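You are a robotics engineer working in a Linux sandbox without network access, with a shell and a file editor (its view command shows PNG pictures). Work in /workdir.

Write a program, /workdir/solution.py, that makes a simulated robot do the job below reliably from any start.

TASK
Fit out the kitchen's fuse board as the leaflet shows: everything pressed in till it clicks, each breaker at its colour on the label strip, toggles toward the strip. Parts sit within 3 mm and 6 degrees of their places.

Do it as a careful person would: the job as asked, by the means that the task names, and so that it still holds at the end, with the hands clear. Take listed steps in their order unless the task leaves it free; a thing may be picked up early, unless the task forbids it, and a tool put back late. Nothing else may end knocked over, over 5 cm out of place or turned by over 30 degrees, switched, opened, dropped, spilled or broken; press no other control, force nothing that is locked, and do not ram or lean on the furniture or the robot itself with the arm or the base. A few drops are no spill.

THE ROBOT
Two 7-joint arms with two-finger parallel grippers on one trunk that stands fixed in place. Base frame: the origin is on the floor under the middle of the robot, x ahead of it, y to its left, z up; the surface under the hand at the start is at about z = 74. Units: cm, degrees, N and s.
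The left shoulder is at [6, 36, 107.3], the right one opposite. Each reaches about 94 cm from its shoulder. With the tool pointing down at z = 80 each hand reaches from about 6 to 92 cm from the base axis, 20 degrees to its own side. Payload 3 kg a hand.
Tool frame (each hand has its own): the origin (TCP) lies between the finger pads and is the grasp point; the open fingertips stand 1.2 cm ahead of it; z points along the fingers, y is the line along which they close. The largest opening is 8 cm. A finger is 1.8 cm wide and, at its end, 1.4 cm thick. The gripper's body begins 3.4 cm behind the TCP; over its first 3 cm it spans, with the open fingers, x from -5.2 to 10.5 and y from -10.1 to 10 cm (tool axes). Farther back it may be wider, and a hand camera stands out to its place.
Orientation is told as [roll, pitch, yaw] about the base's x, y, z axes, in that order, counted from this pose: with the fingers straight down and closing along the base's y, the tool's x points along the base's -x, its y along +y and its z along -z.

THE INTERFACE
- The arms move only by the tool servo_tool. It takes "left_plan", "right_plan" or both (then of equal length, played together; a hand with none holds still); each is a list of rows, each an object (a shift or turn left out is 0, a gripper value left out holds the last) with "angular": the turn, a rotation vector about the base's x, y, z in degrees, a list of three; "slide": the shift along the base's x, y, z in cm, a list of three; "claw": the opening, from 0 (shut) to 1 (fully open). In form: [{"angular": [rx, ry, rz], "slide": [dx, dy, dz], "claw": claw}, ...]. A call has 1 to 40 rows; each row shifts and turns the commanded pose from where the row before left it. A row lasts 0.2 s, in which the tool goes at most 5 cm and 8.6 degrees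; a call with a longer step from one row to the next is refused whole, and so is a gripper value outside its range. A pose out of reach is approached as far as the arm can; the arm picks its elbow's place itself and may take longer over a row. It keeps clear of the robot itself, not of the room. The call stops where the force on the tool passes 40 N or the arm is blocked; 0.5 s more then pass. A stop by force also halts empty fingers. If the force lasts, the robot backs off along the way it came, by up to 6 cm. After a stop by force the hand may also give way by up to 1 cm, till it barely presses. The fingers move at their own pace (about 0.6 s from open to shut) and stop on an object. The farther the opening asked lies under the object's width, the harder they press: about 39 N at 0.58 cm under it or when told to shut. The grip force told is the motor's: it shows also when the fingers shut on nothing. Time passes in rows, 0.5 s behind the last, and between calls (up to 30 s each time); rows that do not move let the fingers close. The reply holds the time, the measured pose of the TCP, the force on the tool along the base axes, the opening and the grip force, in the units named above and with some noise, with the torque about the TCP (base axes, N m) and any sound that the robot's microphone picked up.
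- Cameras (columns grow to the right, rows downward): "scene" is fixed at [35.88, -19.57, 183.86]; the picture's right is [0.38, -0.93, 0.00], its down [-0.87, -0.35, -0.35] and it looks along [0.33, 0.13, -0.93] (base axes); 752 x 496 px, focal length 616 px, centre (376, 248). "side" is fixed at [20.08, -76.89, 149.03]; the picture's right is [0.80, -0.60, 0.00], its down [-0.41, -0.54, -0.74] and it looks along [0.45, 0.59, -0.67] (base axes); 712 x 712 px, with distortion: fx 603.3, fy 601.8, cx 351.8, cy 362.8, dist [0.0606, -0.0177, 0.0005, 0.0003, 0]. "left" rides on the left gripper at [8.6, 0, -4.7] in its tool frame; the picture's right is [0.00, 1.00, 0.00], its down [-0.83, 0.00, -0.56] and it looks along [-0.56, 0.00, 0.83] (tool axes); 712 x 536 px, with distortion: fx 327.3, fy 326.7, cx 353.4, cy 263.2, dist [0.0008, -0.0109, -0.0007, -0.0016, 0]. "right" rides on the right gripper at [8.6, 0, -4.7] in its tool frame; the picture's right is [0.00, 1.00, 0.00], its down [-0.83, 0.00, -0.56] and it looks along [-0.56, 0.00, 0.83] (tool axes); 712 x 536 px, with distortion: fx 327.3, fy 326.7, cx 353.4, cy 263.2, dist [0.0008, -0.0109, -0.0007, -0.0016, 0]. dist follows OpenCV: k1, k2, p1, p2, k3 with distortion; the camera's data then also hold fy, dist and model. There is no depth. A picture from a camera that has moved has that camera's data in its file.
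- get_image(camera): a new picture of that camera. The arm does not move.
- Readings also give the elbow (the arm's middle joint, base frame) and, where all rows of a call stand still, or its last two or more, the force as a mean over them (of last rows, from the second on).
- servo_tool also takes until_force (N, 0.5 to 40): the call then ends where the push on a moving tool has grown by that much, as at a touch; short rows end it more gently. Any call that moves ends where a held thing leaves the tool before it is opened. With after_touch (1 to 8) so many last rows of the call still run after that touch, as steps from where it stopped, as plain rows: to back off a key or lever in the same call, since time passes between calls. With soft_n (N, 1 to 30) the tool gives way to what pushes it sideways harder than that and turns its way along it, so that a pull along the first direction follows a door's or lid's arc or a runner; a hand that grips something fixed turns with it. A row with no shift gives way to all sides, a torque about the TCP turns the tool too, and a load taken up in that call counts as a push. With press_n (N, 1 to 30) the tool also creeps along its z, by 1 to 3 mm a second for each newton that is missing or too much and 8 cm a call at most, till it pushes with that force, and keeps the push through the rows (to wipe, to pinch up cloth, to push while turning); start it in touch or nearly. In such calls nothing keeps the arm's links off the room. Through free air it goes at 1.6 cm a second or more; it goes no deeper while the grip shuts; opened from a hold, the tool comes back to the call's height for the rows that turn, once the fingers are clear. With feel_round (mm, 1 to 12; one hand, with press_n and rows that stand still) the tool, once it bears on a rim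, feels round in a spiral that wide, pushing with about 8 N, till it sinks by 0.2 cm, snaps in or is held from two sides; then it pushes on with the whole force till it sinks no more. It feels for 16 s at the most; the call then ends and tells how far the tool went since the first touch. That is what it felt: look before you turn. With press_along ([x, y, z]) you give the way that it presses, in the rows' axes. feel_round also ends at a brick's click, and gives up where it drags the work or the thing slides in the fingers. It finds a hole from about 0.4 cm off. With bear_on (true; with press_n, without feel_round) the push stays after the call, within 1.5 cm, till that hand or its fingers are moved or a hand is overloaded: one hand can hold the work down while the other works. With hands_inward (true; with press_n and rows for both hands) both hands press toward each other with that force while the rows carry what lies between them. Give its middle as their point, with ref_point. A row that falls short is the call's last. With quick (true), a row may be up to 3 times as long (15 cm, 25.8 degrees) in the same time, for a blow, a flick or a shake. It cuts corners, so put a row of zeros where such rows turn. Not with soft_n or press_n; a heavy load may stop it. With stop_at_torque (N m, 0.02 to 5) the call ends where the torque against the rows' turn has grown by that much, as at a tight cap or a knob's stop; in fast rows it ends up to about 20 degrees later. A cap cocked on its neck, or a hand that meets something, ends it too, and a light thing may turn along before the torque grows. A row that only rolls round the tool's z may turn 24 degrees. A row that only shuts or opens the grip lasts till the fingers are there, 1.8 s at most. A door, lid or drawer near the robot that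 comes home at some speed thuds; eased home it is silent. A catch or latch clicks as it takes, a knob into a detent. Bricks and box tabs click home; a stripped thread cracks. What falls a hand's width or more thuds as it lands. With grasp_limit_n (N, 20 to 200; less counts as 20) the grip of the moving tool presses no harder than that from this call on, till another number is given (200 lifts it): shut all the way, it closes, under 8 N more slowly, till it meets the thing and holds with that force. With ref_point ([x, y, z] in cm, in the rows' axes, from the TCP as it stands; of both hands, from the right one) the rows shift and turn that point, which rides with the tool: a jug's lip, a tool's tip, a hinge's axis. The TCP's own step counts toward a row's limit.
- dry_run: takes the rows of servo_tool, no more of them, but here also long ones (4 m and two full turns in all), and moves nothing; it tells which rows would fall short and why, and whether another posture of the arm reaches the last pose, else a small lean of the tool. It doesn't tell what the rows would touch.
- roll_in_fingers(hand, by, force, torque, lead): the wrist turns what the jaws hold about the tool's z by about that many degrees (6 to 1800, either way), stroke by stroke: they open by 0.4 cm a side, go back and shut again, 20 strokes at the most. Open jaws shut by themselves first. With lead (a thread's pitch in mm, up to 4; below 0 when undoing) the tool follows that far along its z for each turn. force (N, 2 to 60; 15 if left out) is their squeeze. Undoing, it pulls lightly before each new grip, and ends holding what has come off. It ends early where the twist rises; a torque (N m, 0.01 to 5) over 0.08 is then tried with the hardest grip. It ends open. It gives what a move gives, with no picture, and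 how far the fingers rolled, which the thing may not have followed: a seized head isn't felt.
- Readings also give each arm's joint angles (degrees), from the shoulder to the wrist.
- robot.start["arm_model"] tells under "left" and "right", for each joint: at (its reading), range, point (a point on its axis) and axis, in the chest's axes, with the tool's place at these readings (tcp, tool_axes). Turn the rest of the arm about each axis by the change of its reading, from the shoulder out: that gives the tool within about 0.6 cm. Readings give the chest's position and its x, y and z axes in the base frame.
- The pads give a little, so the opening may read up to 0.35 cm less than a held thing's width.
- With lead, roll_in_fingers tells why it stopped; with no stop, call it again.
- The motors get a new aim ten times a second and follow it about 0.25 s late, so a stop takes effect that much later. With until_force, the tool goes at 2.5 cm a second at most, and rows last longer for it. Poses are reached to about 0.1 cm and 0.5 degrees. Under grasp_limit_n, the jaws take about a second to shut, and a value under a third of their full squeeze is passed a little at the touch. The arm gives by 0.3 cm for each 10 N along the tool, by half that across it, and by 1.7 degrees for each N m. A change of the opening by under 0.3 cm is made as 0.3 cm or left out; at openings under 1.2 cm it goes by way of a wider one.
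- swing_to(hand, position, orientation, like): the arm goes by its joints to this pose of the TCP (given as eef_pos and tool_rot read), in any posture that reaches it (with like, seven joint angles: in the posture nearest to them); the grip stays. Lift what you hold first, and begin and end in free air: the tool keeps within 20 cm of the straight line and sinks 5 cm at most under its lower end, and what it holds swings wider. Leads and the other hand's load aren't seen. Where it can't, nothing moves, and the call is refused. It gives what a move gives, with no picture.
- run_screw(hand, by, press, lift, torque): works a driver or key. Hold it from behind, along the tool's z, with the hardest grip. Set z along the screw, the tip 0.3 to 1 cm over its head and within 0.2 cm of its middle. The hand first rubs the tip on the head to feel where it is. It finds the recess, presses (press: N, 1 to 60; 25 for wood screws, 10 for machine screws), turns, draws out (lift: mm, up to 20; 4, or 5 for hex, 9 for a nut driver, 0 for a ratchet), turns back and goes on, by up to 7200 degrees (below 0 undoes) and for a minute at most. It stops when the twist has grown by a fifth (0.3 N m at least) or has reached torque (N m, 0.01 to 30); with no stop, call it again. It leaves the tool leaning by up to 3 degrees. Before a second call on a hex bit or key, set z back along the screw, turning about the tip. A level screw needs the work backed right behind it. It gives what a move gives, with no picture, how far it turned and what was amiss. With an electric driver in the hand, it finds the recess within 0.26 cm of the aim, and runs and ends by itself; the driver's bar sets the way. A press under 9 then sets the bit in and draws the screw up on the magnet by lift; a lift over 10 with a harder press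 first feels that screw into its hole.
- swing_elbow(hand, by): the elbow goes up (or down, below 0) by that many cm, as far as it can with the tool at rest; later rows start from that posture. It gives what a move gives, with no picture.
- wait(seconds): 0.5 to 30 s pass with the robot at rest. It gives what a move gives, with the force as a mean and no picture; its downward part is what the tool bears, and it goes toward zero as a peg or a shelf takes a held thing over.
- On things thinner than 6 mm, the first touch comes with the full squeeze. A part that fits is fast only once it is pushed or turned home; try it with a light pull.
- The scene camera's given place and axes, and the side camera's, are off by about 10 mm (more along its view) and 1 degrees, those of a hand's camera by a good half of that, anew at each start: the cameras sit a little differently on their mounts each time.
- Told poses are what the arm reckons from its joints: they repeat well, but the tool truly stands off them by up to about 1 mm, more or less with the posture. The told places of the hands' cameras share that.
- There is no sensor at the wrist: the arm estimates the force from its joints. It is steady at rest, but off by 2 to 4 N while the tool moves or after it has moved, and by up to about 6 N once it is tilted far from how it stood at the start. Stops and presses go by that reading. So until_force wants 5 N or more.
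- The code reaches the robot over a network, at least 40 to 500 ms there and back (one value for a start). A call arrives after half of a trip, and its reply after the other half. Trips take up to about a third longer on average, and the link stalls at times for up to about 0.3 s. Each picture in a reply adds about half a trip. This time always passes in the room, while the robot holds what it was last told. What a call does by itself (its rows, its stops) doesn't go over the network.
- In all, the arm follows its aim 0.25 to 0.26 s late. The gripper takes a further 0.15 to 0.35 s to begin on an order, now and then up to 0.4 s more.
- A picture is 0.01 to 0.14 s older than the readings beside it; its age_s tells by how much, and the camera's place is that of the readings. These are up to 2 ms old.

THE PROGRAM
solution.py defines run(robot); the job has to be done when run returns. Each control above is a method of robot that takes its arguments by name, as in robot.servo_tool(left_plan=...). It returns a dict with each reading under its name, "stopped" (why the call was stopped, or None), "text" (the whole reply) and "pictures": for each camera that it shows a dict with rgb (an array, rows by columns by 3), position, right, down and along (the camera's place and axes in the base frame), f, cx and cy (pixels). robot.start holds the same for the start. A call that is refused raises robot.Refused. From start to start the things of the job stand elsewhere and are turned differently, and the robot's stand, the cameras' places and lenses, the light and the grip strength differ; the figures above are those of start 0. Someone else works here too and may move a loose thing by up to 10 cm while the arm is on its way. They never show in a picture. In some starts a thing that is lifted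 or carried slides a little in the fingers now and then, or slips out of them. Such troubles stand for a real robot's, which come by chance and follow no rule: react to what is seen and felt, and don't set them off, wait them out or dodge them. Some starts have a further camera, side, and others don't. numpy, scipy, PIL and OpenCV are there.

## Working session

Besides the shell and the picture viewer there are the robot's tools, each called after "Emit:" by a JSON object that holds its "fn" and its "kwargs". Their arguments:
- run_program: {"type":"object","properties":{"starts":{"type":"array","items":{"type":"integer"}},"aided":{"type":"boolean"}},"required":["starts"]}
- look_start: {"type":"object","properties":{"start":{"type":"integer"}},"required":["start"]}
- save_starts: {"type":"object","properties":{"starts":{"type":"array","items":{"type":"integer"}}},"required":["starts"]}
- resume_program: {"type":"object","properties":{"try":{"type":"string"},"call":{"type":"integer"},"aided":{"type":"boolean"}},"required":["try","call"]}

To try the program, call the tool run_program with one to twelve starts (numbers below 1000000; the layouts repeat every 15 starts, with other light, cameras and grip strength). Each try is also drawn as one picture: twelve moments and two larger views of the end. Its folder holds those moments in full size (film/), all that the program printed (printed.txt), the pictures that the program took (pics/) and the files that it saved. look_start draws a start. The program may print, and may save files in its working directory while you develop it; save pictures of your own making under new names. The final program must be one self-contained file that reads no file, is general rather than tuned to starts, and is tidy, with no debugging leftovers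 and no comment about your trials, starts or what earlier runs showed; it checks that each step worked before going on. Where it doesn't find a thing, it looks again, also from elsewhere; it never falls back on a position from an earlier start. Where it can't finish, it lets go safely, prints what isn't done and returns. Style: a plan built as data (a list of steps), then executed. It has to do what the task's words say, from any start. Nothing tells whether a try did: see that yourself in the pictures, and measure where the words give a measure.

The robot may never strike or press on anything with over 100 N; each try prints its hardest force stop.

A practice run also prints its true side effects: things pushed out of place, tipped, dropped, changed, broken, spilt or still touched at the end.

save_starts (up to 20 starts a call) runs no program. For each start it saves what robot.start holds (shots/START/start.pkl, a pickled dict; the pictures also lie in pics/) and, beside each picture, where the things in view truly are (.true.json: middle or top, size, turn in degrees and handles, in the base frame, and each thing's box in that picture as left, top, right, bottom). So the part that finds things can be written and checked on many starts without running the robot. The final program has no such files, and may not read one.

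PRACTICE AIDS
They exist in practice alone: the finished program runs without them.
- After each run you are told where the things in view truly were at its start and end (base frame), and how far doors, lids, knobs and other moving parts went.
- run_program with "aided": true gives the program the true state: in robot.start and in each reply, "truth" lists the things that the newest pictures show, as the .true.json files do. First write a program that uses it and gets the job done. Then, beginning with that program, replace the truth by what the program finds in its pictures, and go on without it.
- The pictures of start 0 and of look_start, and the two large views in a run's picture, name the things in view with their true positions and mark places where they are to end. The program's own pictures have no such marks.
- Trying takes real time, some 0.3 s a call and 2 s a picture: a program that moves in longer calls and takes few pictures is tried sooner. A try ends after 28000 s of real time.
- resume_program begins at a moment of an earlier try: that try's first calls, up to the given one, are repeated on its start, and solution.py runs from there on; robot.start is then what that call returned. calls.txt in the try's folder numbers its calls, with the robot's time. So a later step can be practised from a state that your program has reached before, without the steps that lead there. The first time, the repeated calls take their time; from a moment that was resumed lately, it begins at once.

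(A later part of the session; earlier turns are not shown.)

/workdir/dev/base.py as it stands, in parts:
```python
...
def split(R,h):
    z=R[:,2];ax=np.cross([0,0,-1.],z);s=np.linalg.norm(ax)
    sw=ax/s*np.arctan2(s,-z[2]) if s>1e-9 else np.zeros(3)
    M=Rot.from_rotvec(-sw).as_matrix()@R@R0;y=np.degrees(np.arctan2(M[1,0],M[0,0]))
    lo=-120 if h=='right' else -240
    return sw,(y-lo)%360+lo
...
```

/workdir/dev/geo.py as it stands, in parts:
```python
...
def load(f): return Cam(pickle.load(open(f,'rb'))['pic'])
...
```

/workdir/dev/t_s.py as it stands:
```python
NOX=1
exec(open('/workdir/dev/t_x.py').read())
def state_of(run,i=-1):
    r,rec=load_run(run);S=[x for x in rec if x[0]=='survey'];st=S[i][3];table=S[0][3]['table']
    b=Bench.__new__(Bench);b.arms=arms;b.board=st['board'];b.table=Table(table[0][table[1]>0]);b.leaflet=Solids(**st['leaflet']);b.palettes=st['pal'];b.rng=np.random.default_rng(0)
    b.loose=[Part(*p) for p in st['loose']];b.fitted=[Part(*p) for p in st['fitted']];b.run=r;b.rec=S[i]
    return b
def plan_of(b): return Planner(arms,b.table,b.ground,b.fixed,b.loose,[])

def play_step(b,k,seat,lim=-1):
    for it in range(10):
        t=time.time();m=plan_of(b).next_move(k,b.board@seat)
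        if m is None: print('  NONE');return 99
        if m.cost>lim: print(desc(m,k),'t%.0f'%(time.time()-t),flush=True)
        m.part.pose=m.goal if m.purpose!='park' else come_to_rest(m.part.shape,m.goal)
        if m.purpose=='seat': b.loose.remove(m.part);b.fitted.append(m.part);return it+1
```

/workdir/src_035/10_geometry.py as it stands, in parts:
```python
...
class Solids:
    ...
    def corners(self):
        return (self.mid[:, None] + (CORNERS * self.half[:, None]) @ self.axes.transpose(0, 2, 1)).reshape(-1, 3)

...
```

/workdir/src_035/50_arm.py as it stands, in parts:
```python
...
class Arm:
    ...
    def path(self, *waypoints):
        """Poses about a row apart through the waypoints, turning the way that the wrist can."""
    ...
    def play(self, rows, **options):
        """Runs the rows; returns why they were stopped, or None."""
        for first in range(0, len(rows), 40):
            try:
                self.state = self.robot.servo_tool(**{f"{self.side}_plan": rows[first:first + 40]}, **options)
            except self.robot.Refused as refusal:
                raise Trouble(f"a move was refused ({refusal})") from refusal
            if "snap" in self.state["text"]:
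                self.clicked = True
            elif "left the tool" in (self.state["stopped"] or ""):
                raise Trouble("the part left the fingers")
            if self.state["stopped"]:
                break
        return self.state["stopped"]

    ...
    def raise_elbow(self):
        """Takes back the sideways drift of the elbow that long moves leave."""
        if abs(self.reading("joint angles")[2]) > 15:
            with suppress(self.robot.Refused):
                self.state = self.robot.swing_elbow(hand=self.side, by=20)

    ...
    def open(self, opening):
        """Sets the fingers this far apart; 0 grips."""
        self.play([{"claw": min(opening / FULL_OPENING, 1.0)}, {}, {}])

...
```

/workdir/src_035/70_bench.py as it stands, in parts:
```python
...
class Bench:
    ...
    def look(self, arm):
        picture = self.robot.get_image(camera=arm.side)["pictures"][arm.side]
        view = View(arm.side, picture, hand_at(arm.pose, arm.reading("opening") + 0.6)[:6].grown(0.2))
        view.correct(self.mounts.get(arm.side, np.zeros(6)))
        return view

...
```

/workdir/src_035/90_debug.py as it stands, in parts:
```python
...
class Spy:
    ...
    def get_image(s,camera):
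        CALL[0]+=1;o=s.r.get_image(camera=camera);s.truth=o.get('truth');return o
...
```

View /workdir/runs/035_start1211/film.png

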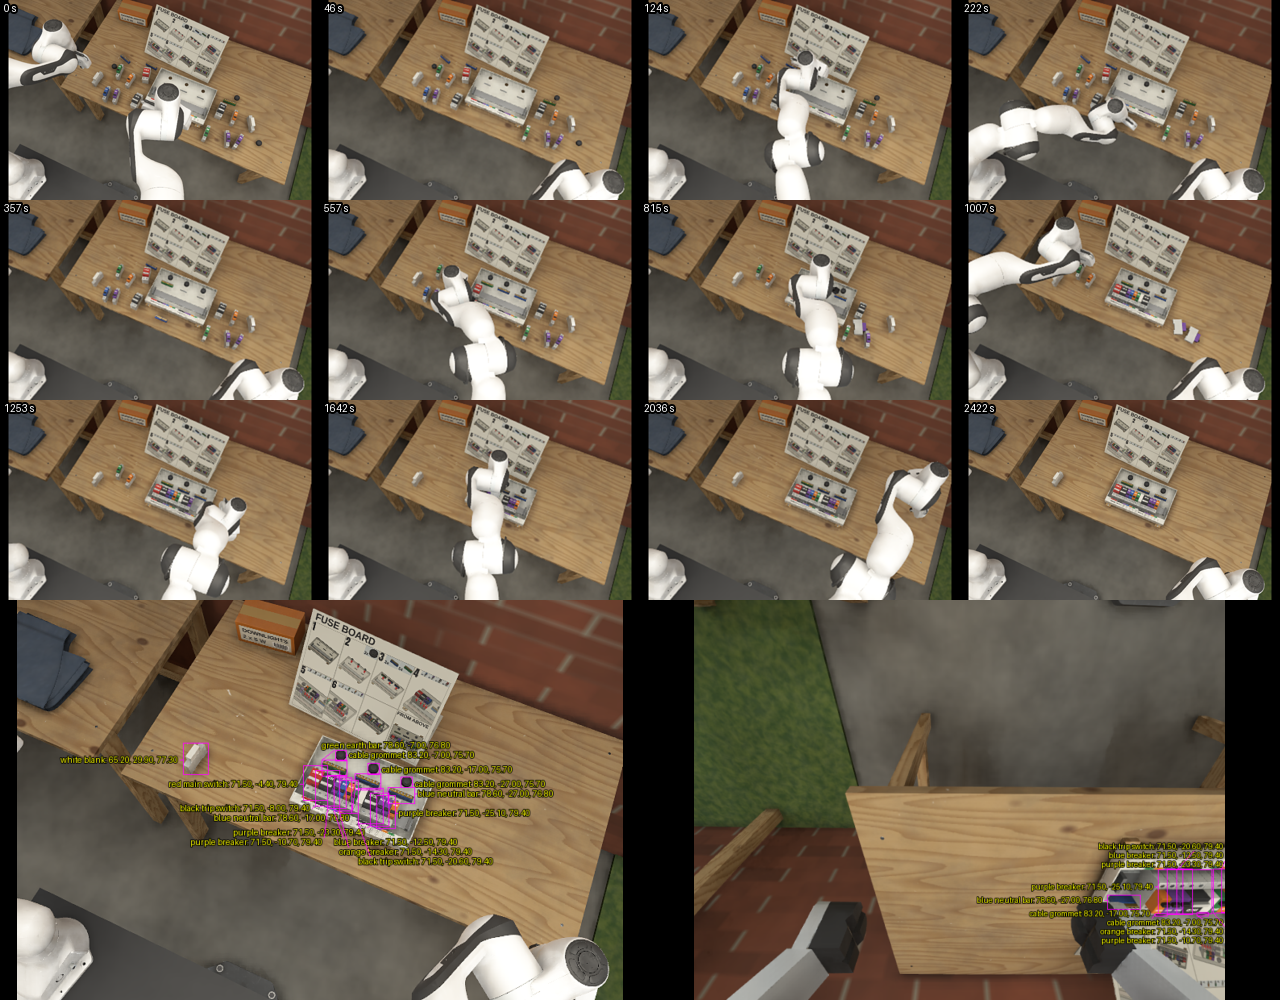

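```bash
cd /workdir; sed 's/servo_tool/sv/;s/get_image/IMG/;s/swing_elbow/elb/' runs/035_start1211/calls.txt | sed -n 645,700p | paste - - - - - - - -; cat > dev/t_last.py <<'E'
import sys,glob,os,json,cv2,numpy as np
r=glob.glob('/workdir/runs/'+sys.argv[1])[0];a,b=int(sys.argv[2]),int(sys.argv[3])
fs=sorted((f for f in glob.glob(r+'/pics/*.png') if '/000_' not in f),key=lambda f:int(os.path.basename(f).split('_')[0]))
cs=[int(l.split()[0]) for l in open(r+'/calls.txt') if 'get_image' in l];ims=[]
for c,f in zip(cs,fs):
    if a<=c<=b:
        j=json.load(open(f[:-3]+'json'));print(c,os.path.basename(f),np.round(j['position'],1),np.round(j['along'],2))
        im=cv2.resize(cv2.imread(f)[::-1,::-1].copy(),(534,402));cv2.putText(im,str(c),(4,18),0,.6,(0,255,255),2);ims.append(im)
while len(ims)%3: ims.append(ims[0]*0)
cv2.imwrite('/workdir/v/a.png',np.vstack([np.hstack(ims[k:k+3]) for k in range(0,len(ims),3)]))
E
python3 dev/t_last.py 035_start1211 655 690
```

```text
645 1306.6 s IMG	646 1307.8 s sv	647 1308.9 s sv	648 1309.9 s sv	649 1313.1 s sv	650 1314.7 s sv	651 1317.4 s sv	652 1319.7 s sv
653 1320.8 s sv	654 1326.3 s sv	655 1326.5 s dry_run	656 1328.1 s sv	657 1333.4 s sv	658 1334.5 s elb	659 1334.7 s IMG	660 1335.9 s sv
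661 1338.3 s sv	662 1339.4 s sv	663 1341.1 s sv	664 1342.3 s sv	665 1344.6 s sv	666 1345.9 s elb	667 1346.0 s IMG	668 1347.2 s sv
669 1349.1 s sv	670 1350.8 s sv	671 1352.2 s sv	672 1353.3 s sv	673 1358.7 s sv	674 1359.0 s dry_run	675 1360.3 s sv	676 1366.1 s sv
677 1367.3 s elb	678 1367.6 s IMG	679 1368.8 s sv	680 1371.2 s sv	681 1372.3 s sv	682 1373.9 s sv	683 1375.2 s sv	684 1377.9 s sv
685 1379.5 s sv	686 1380.5 s sv	687 1382.2 s sv	688 1387.0 s sv	689 1387.2 s IMG	690 1391.0 s sv	691 1391.1 s IMG	692 1394.9 s sv
693 1395.0 s IMG	694 1397.8 s sv	695 1397.9 s IMG	696 1401.3 s sv	697 1401.5 s IMG	698 1405.2 s sv	699 1406.2 s elb	700 1406.3 s IMG
659 716_left.png [73.2 28.8 88.6] [ 0.06 -0.56 -0.83]
667 724_left.png [69.2 19.2 87.7] [-0.29 -0.49 -0.83]
678 735_right.png [60.5  4.3 88.6] [ 0.28  0.49 -0.83]
689 746_right.png [ 75.  -65.6 107.1] [-0.    0.57 -0.82]
```

```bash
cd /workdir; cat > solution.py <<'E'
def run(robot):
    s = robot.start
    print(s.get("text", "")[:900])
    for camera in ("right", "scene", "scene"):
        o = robot.get_image(camera=camera)
        print(camera, o.get("t"), [(t["name"], t["centre"], t.get("tilt")) for t in o.get("truth", []) if "green b" in t["name"]])
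E
```

```text
(no output)
```

Emit:
{"fn": "resume_program", "kwargs": {"try": "035_start1211", "call": 684, "aided": true}}

```text
start 1211: the program ran to its end; ended at 1379 s after 3 calls; force stops 0; side effects: fuses way6 on the floor; picture: runs/036_start1211/film.png
truly, at the start (base frame, cm): cable grommet middle [76.8, 25.8, 74.8], turned -105.0 degrees; cable grommet middle [67.7, -64.0, 74.8], turned -82.0 degrees; cable grommet middle [87.4, -45.6, 74.8], turned -77.0 degrees; green earth bar middle [83.2, -42.8, 75.2], turned -88.0 degrees; blue neutral bar middle [85.9, 6.2, 75.2], turned -96.0 degrees; blue neutral bar middle [83.9, 22.2, 75.2], turned -109.0 degrees; red main switch middle [78.8, 5.9, 77.6], turned -75.0 degrees; black trip switch middle [62.0, 3.9, 77.6], turned -92.0 degrees; purple breaker middle [62.4, -47.8, 77.6], turned -71.0 degrees; blue breaker middle [59.1, 20.7, 77.6], turned -83.0 degrees; orange breaker middle [74.8, -47.4, 77.6], turned -88.0 degrees; green breaker middle [74.4, 20.6, 77.6], turned -84.0 degrees; white blank middle [65.2, 29.9, 77.3], turned -95.0 degrees; black trip switch middle [75.7, -39.6, 77.6], turned -92.0 degrees; purple breaker middle [60.1, 15.4, 77.6], turned -80.0 degrees; purple breaker middle [63.4, -53.4, 77.6], turned -101.0 degrees
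truly, at the end (base frame, cm): cable grommet middle [83.2, -27.0, 75.7], turned -79.0 degrees; cable grommet middle [83.2, -7.0, 75.7], turned -124.0 degrees; cable grommet middle [83.2, -17.0, 75.7], turned -57.0 degrees; green earth bar middle [78.6, -7.0, 76.8], turned -90.0 degrees; blue neutral bar middle [78.6, -27.0, 76.8], turned -90.0 degrees; blue neutral bar middle [78.6, -17.0, 76.8], turned -90.0 degrees; red main switch middle [71.5, -4.4, 79.4], turned -90.0 degrees; black trip switch middle [71.5, -8.0, 79.4], turned -90.0 degrees; purple breaker middle [71.5, -23.3, 79.4], turned -90.0 degrees; blue breaker middle [71.5, -12.5, 79.4], turned -90.0 degrees; orange breaker middle [71.5, -14.3, 79.4], turned -90.0 degrees; green breaker middle [100.7, -25.2, 4.2], turned -101.0 degrees; white blank middle [65.2, 29.9, 77.3], turned -95.0 degrees; black trip switch middle [71.5, -20.6, 79.4], turned -89.0 degrees; purple breaker middle [71.5, -10.7, 79.4], turned -90.0 degrees; purple breaker middle [71.5, -25.1, 79.4], turned -90.0 degrees
t: 1377.9
left_eef_pos: [40.07, 63.01, 103.37]
left_tool_rot: [0.1, -0.1, 0.0]
left_ft_force: [-2.0, -0.8, -5.2]
left_ft_torque: [0.26, 0.08, 0.01]
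left_opening: 6.1
left_finger_force: 0.1
left_joint angles: [-20.4, -17.8, -17.5, 142.8, -6.6, 54.2, -33.3]
left_elbow: [3.1, 37.6, 139.8]
right_eef_pos: [67.69, -5.58, 91.07]
right_tool_rot: [-0.2, -0.2, 72.9]
right_ft_force: [-0.3, 0.0, -1.2]
right_ft_torque: [-0.11, 0.06, 0.0]
right_opening: 4.2
right_finger_force: 0.0
right_joint angles: [12.0, 35.4, 16.9, 93.6, -12.3, 52.6, -39.5]
right_elbow: [29.71, -28.51, 128.5]
right joints allow a turn about the tool's z of: [190.0, -190.0]
chest position: [0.01, -0.02, 107.3]
chest axes: [[1.0, -0.0002, -0.0001], [0.0002, 1.0, 0.0], [0.0001, 0.0, 1.0]]
heard: thud
stopped in row 10 (right hand): the held thing left the tool; the commanded pose is now the measured one
right None [('green breaker', [60.1, -20.0, 9.6], 55)]
scene None [('green breaker', [83.9, -21.8, 10.9], 71)]
scene None [('green breaker', [92.0, -23.9, 5.9], 22)]
```

```bash
cd /workdir; cp dev/final_035.py solution.py; ls runs/036*/pics | tail
```

```text
743_right.json
743_right.png
744_scene.json
744_scene.png
745_scene.json
745_scene.png
```

```bash
cd /workdir; cat dev/t_slips.py; ls runs | sed 's/_start/ /' | awk '{a[$1]=a[$1]" "$2} END{for(k in a) print k":"a[k]}' | sort; cat > /tmp/t.py <<'E'
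exec(open('/workdir/dev/t_s.py').read())
for r in ('034_start106','034_start107','034_start108','034_start110'):
    b=state_of(r,0);c=b.table.top.corners();print(r,c.min(0).round(1),c.max(0).round(1),'leaflet',b.leaflet[:1].corners()[[0,2]].round(1).tolist())
E
OMP_NUM_THREADS=1 python3 /tmp/t.py
```

```text
import glob,re,sys
for f in sorted(f for a in sys.argv[1:] for f in glob.glob('/workdir/runs/%s*/log.txt'%a)):
    L=open(f).read().split('\n');n=sum(l.startswith('MOVE') for l in L);print(f[14:-8],n,'moves')
    for i,l in enumerate(L):
        if 'left the tool' in l:
            mv=next(x for x in L[i::-1] if x.startswith('MOVE'));m=re.search(r': (\w+) ([\w ]+?) \[\s*([-\d.]+)\s+([-\d.]+).*w([\d.]+)/',mv)
            nx=next((x for x in L[i:] if x.startswith(('parts','MOVE'))),'');ins=[x for x in L[i:L.index(nx,i)] if 'INSPECT' in x and 'None' not in x.split('->')[1][:6]]
            print('   ',m.group(2),'w'+m.group(5),'from',m.group(3),m.group(4),'row',re.search(r'row (\d+)',l[l.index('stopped'):]).group(1),'of',re.search(r' n(\d+)',l).group(1),'at',re.search(r'\[[^]]*\]',l).group(0),'thud'*('thud' in l),'->',re.sub(r'\s+',' ',ins[-1].split('->')[1].split('q0')[0]) if ins else re.search(r'missing \[[^]]*\]',nx+'missing []').group(0))
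002: 1
003: 1
004: 1
005: 1
006: 1
007: 1
008: 15 17 18 20 22 26
009: 17 18
010: 30 43
011: 31 32 33 34 35 36 37 38 39 40 41 42
012: 31
013: 31
014: 31
015: 31 34 36
016: 17 18 44 45 50 51 52 53 54 55 56 58
018: 56
019: 56
020: 17 44 45 56 59 61 63 64 65 66 67 68
021: 65
022: 64
023: 65
024: 17 44 56 59 64 65 69 70 71 72 73 75
025: 76 77 78 79 80 81 82 83
026: 84 85 86 87 88 89
027: 85 89 90 91 92 93
028: 94 95 96 97 98 99
029: 100 101 102 103 104 105
030: 101
031: 101
032: 1200 1201 1202 1203 1204 1205
033: 1200
034: 106 107 108 109 110 1204
035: 1206 1207 1208 1209 1210 1211
036: 1211
034_start106 [ 53.1 -81.   71. ] [102.1  46.   74. ] leaflet [[90.4, -32.1, 74.2], [96.8, 9.9, 74.3]]
034_start107 [ 53. -81.  71.] [102.  46.  74.] leaflet [[88.5, -28.8, 74.3], [101.3, 11.7, 74.3]]
034_start108 [ 53. -81.  71.] [102.  46.  74.] leaflet [[91.4, -26.8, 74.2], [94.9, 15.5, 74.2]]
034_start110 [ 53. -81.  71.] [102.  46.  74.] leaflet [[95.9, -41.0, 74.2], [91.8, 1.3, 74.2]]
```

```bash
cd /workdir; python3 dev/t_slips.py 024 025 026 027 028 029 033 034 | awk '/moves$/{n+=$2; r=$1; next} {print r, $0} END{print n" moves"}' | sed 's/_start/_/; s/  */ /g; s/ module//' | cut -c1-150
```

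```text
024_17 green bar w1.4 from 90.73 -39.85 row 14 of 14 at [72.24, -68.82, 85.19] thud -> [81.63 14.12 75.25] up[ 0. -0. 1.] 
024_17 black w4.5 from 60.8 6.47 row 4 of 11 at [60.79, 6.21, 90.63] -> [60.59 1.5 76.45] up[-0. 0.98 0.2 ] 
024_17 orange w4.5 from 71.12 -45.3 row 4 of 14 at [71.12, -45.61, 89.92] -> [60.6 1.51 76.43] up[0. 0.98 0.2 ] 
024_17 orange w4.5 from 74.55 31.54 row 16 of 19 at [72.09, -6.99, 91.27] -> [60.59 1.5 76.45] up[-0. 0.98 0.2 ] 
024_56 grommet w3.0 from 76.83 25.71 row 7 of 19 at [59.5, -9.02, 81.77] -> missing []
024_59 orange w4.5 from 75.8 -45.77 row 4 of 10 at [74.99, -46.6, 89.32] -> [ 75.83 -45.89 77.64] up[-0. -0. 1.] 
024_59 green bar w7.0 from 71.49 -72.03 row 19 of 23 at [77.28, -19.58, 85.12] -> [ 60.97 -57.05 77.73] up[-0. -0. 1.] 
024_64 green bar w7.0 from 76. -63.01 row 4 of 20 at [76.31, -59.9, 85.05] -> [ 77.07 -63.08 75.25] up[0. 0. 1.] 
024_69 blue w4.5 from 62.9 19.3 row 5 of 15 at [63.41, 17.11, 91.08] -> [62.77 28.95 77.3 ] up[-0. -0. 1.] 
024_69 green w4.5 from 65.49 10.47 row 5 of 17 at [65.61, 8.3, 91.07] -> [62.76 28.95 77.3 ] up[-0. -0. 1.] 
024_72 blue bar w7.0 from 59.53 -18. row 4 of 10 at [61.36, -17.9, 85.16] -> [ 59.43 -16.47 75.25] up[ 0. -0. 1.] 
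024_75 grommet w3.0 from 86.42 -57.51 row 10 of 16 at [84.72, -35.25, 85.79] thud -> [ 85.17 -40.24 74.83] up[-0. -0. 1.] 
024_75 black w4.5 from 74.57 -39.3 row 5 of 14 at [74.39, -37.63, 91.02] -> [ 79.16 -67.55 74.85] up[-0. 1. 0.] 
024_75 orange w4.5 from 76.1 11.46 row 6 of 13 at [75.61, 7.45, 91.17] -> [ 79.15 -67.55 74.85] up[0. 1. 0.] 
024_75 black w4.5 from 74.67 -44.1 row 6 of 20 at [75.52, -46.52, 90.09] -> [ 79.17 -67.54 74.85] up[0. 1. 0.] 
024_75 black w4.5 from 76.04 -46.35 row 5 of 12 at [75.48, -43.13, 90.33] -> [ 76.2 -46.48 77.64] up[-0. -0. 1.] 
025_76 blue bar w7.0 from 59.48 -16.56 row 7 of 10 at [69.31, -16.83, 85.06] -> [ 55.59 -17.72 74.69] up[-1. 0. 0.] 
025_77 purple w4.5 from 62.29 -48.07 row 10 of 10 at [62.68, -48.28, 90.71] thud -> [ 65.61 -50.27 74.85] up[0. 1. 0.] 
025_80 blue bar w7.0 from 83.8 21.33 row 17 of 17 at [59.47, -13.51, 85.09] thud -> [ 57.4 -14.13 74.69] up[-1. -0. -0.] 
025_80 green w4.5 from 70.05 -67.5 row 6 of 29 at [70.07, -64.98, 90.94] -> [ 73.38 -40.32 74.85] up[ 0. 1. -0.] 
025_80 green w4.5 from 72.97 -70.46 row 19 of 31 at [72.11, -47.22, 91.15] thud -> [ 73.37 -40.34 74.85] up[ 0. 1. -0.] 
025_81 grommet w3.0 from 59.56 -13.53 row 26 of 31 at [79.63, -8.16, 85.78] -> [ 66.74 -67.14 74.83] up[ 0. -0. 1.] 
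025_81 black w4.5 from 61.01 -61.63 row 4 of 14 at [61.13, -60.87, 88.96] -> [70.07 4.57 77.3 ] up[-0. 0. 1.] 
025_81 black w4.5 from 68.5 -67.56 row 4 of 18 at [68.41, -66.64, 88.95] -> missing []
025_82 red w4.5 from 75.64 6.53 row 6 of 8 at [72.69, -1.86, 89.1] -> [74.6 3.04 77.63] up[-0. 0. 1.] 
025_82 purple w4.5 from 59.21 11.54 row 4 of 9 at [59.35, 11.24, 90.76] -> [59.94 11.31 77.64] up[-0. 0. 1.] 
025_82 white w4.5 from 74.92 -55.5 row 16 of 16 at [71.62, -18.68, 91.02] thud -> missing ['white module']
025_82 green w4.5 from 67.06 9.01 row 4 of 16 at [66.98, 8.76, 89.21] -> [68.79 12.12 74.85] up[ 0. -1. 0.] 
025_83 blue bar w7.0 from 83.31 23.58 row 5 of 17 at [80.38, 18.94, 85.21] -> [83.31 23.5 75.25] up[0. 0. 1.] 
025_83 blue bar w7.0 from 59.49 -13.44 row 7 of 9 at [70.12, -15.39, 85.06] thud -> missing ['blue bar']
025_83 orange w4.5 from 67.11 8.85 row 4 of 16 at [67.28, 8.63, 90.6] -> [72.82 7.78 74.85] up[-0. 1. 0.] 
026_84 orange w4.5 from 77.85 12.35 row 11 of 19 at [75.66, 28.22, 84.5] -> [79.79 25.91 74.85] up[-0. 1. 0.] q1.06 []
026_84 orange w4.5 from 61.98 12.01 row 4 of 17 at [62.07, 11.95, 89.9] -> [63.5 10.33 77.64] up[-0. 0. 1.] 
026_85 blue bar w7.0 from 60.49 -7.5 row 4 of 9 at [65.21, -10.07, 81.55] thud -> missing ['blue bar']
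026_86 orange w4.5 from 74.77 -47.39 row 7 of 15 at [74.04, -40.09, 91.12] thud -> [ 81.57 -45.39 74.85] up[ 0. -1. 0.] q1.01 [('orange breaker', [81.
026_87 grommet w3.0 from 59.52 -8.96 row 2 of 2 at [83.24, -26.88, 82.12] -> [ 83.23 -26.92 75.78] up[0.01 0.01 1. ] q1.15 [('cable grommet', [83.2, -
026_87 green w4.5 from 67.02 9.04 row 5 of 17 at [67.32, 6.26, 91.0] -> [63.68 5.35 74.85] up[0. 1. 0.] 
027_85 black w4.5 from 73.39 -40.57 row 10 of 10 at [71.55, -21.19, 90.39] -> [ 73.73 -22.57 79.62] up[-0.11 -0.03 0.99] 
027_85 green w4.5 from 65. 12.01 row 4 of 17 at [64.93, 11.77, 90.5] -> [65.14 11.96 77.64] up[-0. 0. 1.] q1.00 [('green breaker', [65.2, 11.9, 77.6],
027_93 grommet w3.0 from 71.63 -59.07 row 16 of 16 at [83.14, -6.91, 78.51] -> [83.25 -6.97 75.63] up[-0. -0. 1.] q1.13 [('cable grommet', [83.2, -7.0
027_93 grommet w3.0 from 68.51 9. row 9 of 15 at [76.04, -9.38, 82.79] -> [74.38 -4.68 76.74] up[-0.1 -0.27 -0.96] q1.29 [('cable grommet', [74.4, -4.
027_93 green bar w7.0 from 85.2 -40.6 row 4 of 28 at [84.94, -40.95, 84.75] -> [ 86.17 -39.88 74.69] up[ 1. 0. -0.] q1.13 [('green earth bar', [86.2, 
027_93 blue w4.5 from 63.01 20.91 row 6 of 15 at [64.46, 15.13, 91.15] thud -> [58.63 19.5 77.63] up[-0. -0. 1.] 
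027_93 purple w4.5 from 62.58 -45.72 row 6 of 12 at [64.99, -40.22, 91.08] thud -> [ 61.52 -48.45 74.85] up[0. 1. 0.] q1.06 [('purple breaker', [61.5,
027_93 purple w4.5 from 61.52 -48.45 row 5 of 29 at [62.99, -50.37, 83.99] -> [ 62.26 -51.47 74.85] up[-0. 1. 0.] q1.01 [('purple breaker', [62.2, -51
028_94 grommet w3.0 from 72.85 -61.96 row 15 of 20 at [80.22, -22.98, 85.7] -> [ 80.47 -28.13 76.38] up[ 0. 0. -1.] q1.09 [('cable grommet', [80.5, -2
028_97 purple w4.5 from 59.2 11.54 row 4 of 13 at [59.14, 11.36, 90.58] -> [59.11 11.9 77.63] up[-0. -0. 1.] 
028_97 purple w4.5 from 64.3 -53.8 row 9 of 14 at [68.17, -38.84, 91.12] thud -> [ 70.82 -43.69 77.63] up[-0. 0. 1.] 
028_98 grommet w3.0 from 72.78 29.61 row 6 of 29 at [71.65, 26.55, 85.0] -> [72.72 29.43 74.83] up[ 0. -0. 1.] q1.70 [('cable grommet', [72.7, 29.4, 7
028_98 blue bar w7.0 from 83.42 23.59 row 6 of 17 at [78.67, 16.39, 84.88] -> [87.01 19.39 74.69] up[-1. -0. 0.] 
028_98 orange w4.5 from 76.5 -48.47 row 5 of 15 at [76.17, -45.8, 91.01] -> [ 71.86 -49.22 77.64] up[-0. 0. 1.] 
028_98 purple w4.5 from 61.75 15.66 row 6 of 17 at [62.95, 10.12, 91.0] thud -> [63.66 18.69 74.85] up[ 0. -1. 0.] 
028_99 black w4.5 from 77.99 -41.94 row 6 of 15 at [76.98, -36.84, 91.1] -> [ 78.49 -47.44 75.87] up[-0. 1. 0.02] 
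029_100 grommet w3.0 from 60.47 -7.55 row 11 of 12 at [82.02, -26.14, 82.06] -> [ 77.92 -22.8 76.37] up[-0. 0. 1.] q1.65 [('cable grommet', [77.9, -22
029_100 purple w4.5 from 62.83 -54.59 row 8 of 15 at [66.19, -43.05, 91.07] thud -> [ 64.77 -47.87 77.64] up[-0. -0. 1.] 
029_100 purple w4.5 from 75.35 27.07 row 13 of 13 at [61.77, 14.68, 89.29] -> [61.57 14.74 77.64] up[-0. -0. 1.] 
029_100 orange w4.5 from 78.96 10.65 row 6 of 6 at [66.33, 8.7, 83.07] -> [68.77 11.53 74.85] up[ 0. -1. 0.] 
029_100 green w4.5 from 64.97 11.95 row 5 of 17 at [65.03, 10.65, 91.03] -> [64.35 9.31 74.85] up[-0. 1. 0.] 
029_101 grommet w3.0 from 76.86 25.76 row 6 of 19 at [58.99, -11.93, 82.35] -> [ 55.18 -12.78 74.23] up[-0. 0.01 1. ] q1.42 [('cable grommet', [55.2, 
029_101 grommet w3.0 from 55.18 -12.78 row 26 of 26 at [83.21, -26.79, 82.0] -> [ 80.31 -24.03 76.38] up[ 0. -0. -1.] q1.18 [('cable grommet', [80.3, 
029_102 green bar w7.0 from 75.5 -64.46 row 6 of 21 at [76.05, -54.86, 85.07] thud -> [ 71.95 -62.14 74.69] up[-1. -0. -0.] q1.04 [('green earth bar',
029_104 blue bar w1.4 from 58.99 -16.5 row 12 of 12 at [78.53, -26.9, 81.43] -> [ 77.31 -26.24 76.8 ] up[0. 0. 1.] q1.07 [('blue neutral bar', [77.3, 
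029_104 orange w4.5 from 71.87 12.59 row 10 of 17 at [71.65, -4.6, 91.14] thud -> [70.75 1.13 77.64] up[-0. 0. 1.] 
033_1200 orange w4.5 from 73.15 -47.96 row 21 of 21 at [66.2, -71.88, 88.56] thud -> [ 66.19 -71.46 77.63] up[ 0. -0. 1.] 
034_106 orange w4.5 from 74.68 -47.41 row 4 of 15 at [74.6, -47.66, 90.01] -> [ 74.85 -47.39 77.64] up[-0. 0. 1.] 
034_106 orange w4.5 from 74.85 -47.39 row 5 of 15 at [74.67, -45.79, 91.06] -> [ 79.93 -62.35 74.92] up[ 0.01 1. -0.01] 
034_106 white w4.5 from 74.06 -59.95 row 2 of 2 at [73.58, -59.2, 84.0] -> [ 73.63 -59.43 77.3 ] up[-0. 0. 1.] q1.16 []
034_108 purple w4.5 from 61.5 15.82 row 4 of 18 at [61.54, 15.51, 90.52] -> [61.03 15.69 77.64] up[-0. -0. 1.] 
034_108 green w4.5 from 65. 11.98 row 8 of 17 at [66.98, -0.58, 91.01] thud -> [77.75 3.52 76.88] up[-0.46 0.86 -0.23] 
034_109 white w4.5 from 73.22 -52.84 row 4 of 15 at [73.25, -53.13, 90.15] -> [ 70.14 -51.72 74.85] up[ 0. -1. -0.] 
1430 moves
```

```bash
cd /workdir; python3 - <<'E'
import glob,os,cv2,numpy as np
r='runs/034_start110'
fs=sorted((f for f in glob.glob(r+'/pics/*.png') if '/000_' not in f and 'scene' not in f),key=lambda f:int(os.path.basename(f).split('_')[0]))
im=cv2.imread(fs[4])[::-1,::-1];cv2.imwrite('v/a.png',cv2.resize(im[90:430,110:610],None,fx=2,fy=2,interpolation=cv2.INTER_CUBIC))
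E
grep -h "^MOVE.*park" runs/034_*/log.txt runs/029_*/log.txt | sed -E 's/.*: (left|right) ([a-z]+ ?[a-z]*) \[.*park(\[[^]]*\]).*/\2 \3/' | awk '{k=($1=="grommet")?"grommet":$2; gsub(/[\[\]]/," "); x=$(NF-1); b=int(x/4)*4; n[k" x"b]++} END{for(k in n) print k, n[k]}' | sort | paste -sd'|'
```

```text
bar x56 19|bar x60 4|bar x64 2|bar x72 5|bar x76 2|grommet x56 7|grommet x60 5|grommet x64 1|grommet x68 1|grommet x72 2|module x60 22|module x64 18|module x68 2|module x72 4|module x76 1|module x80 3
```

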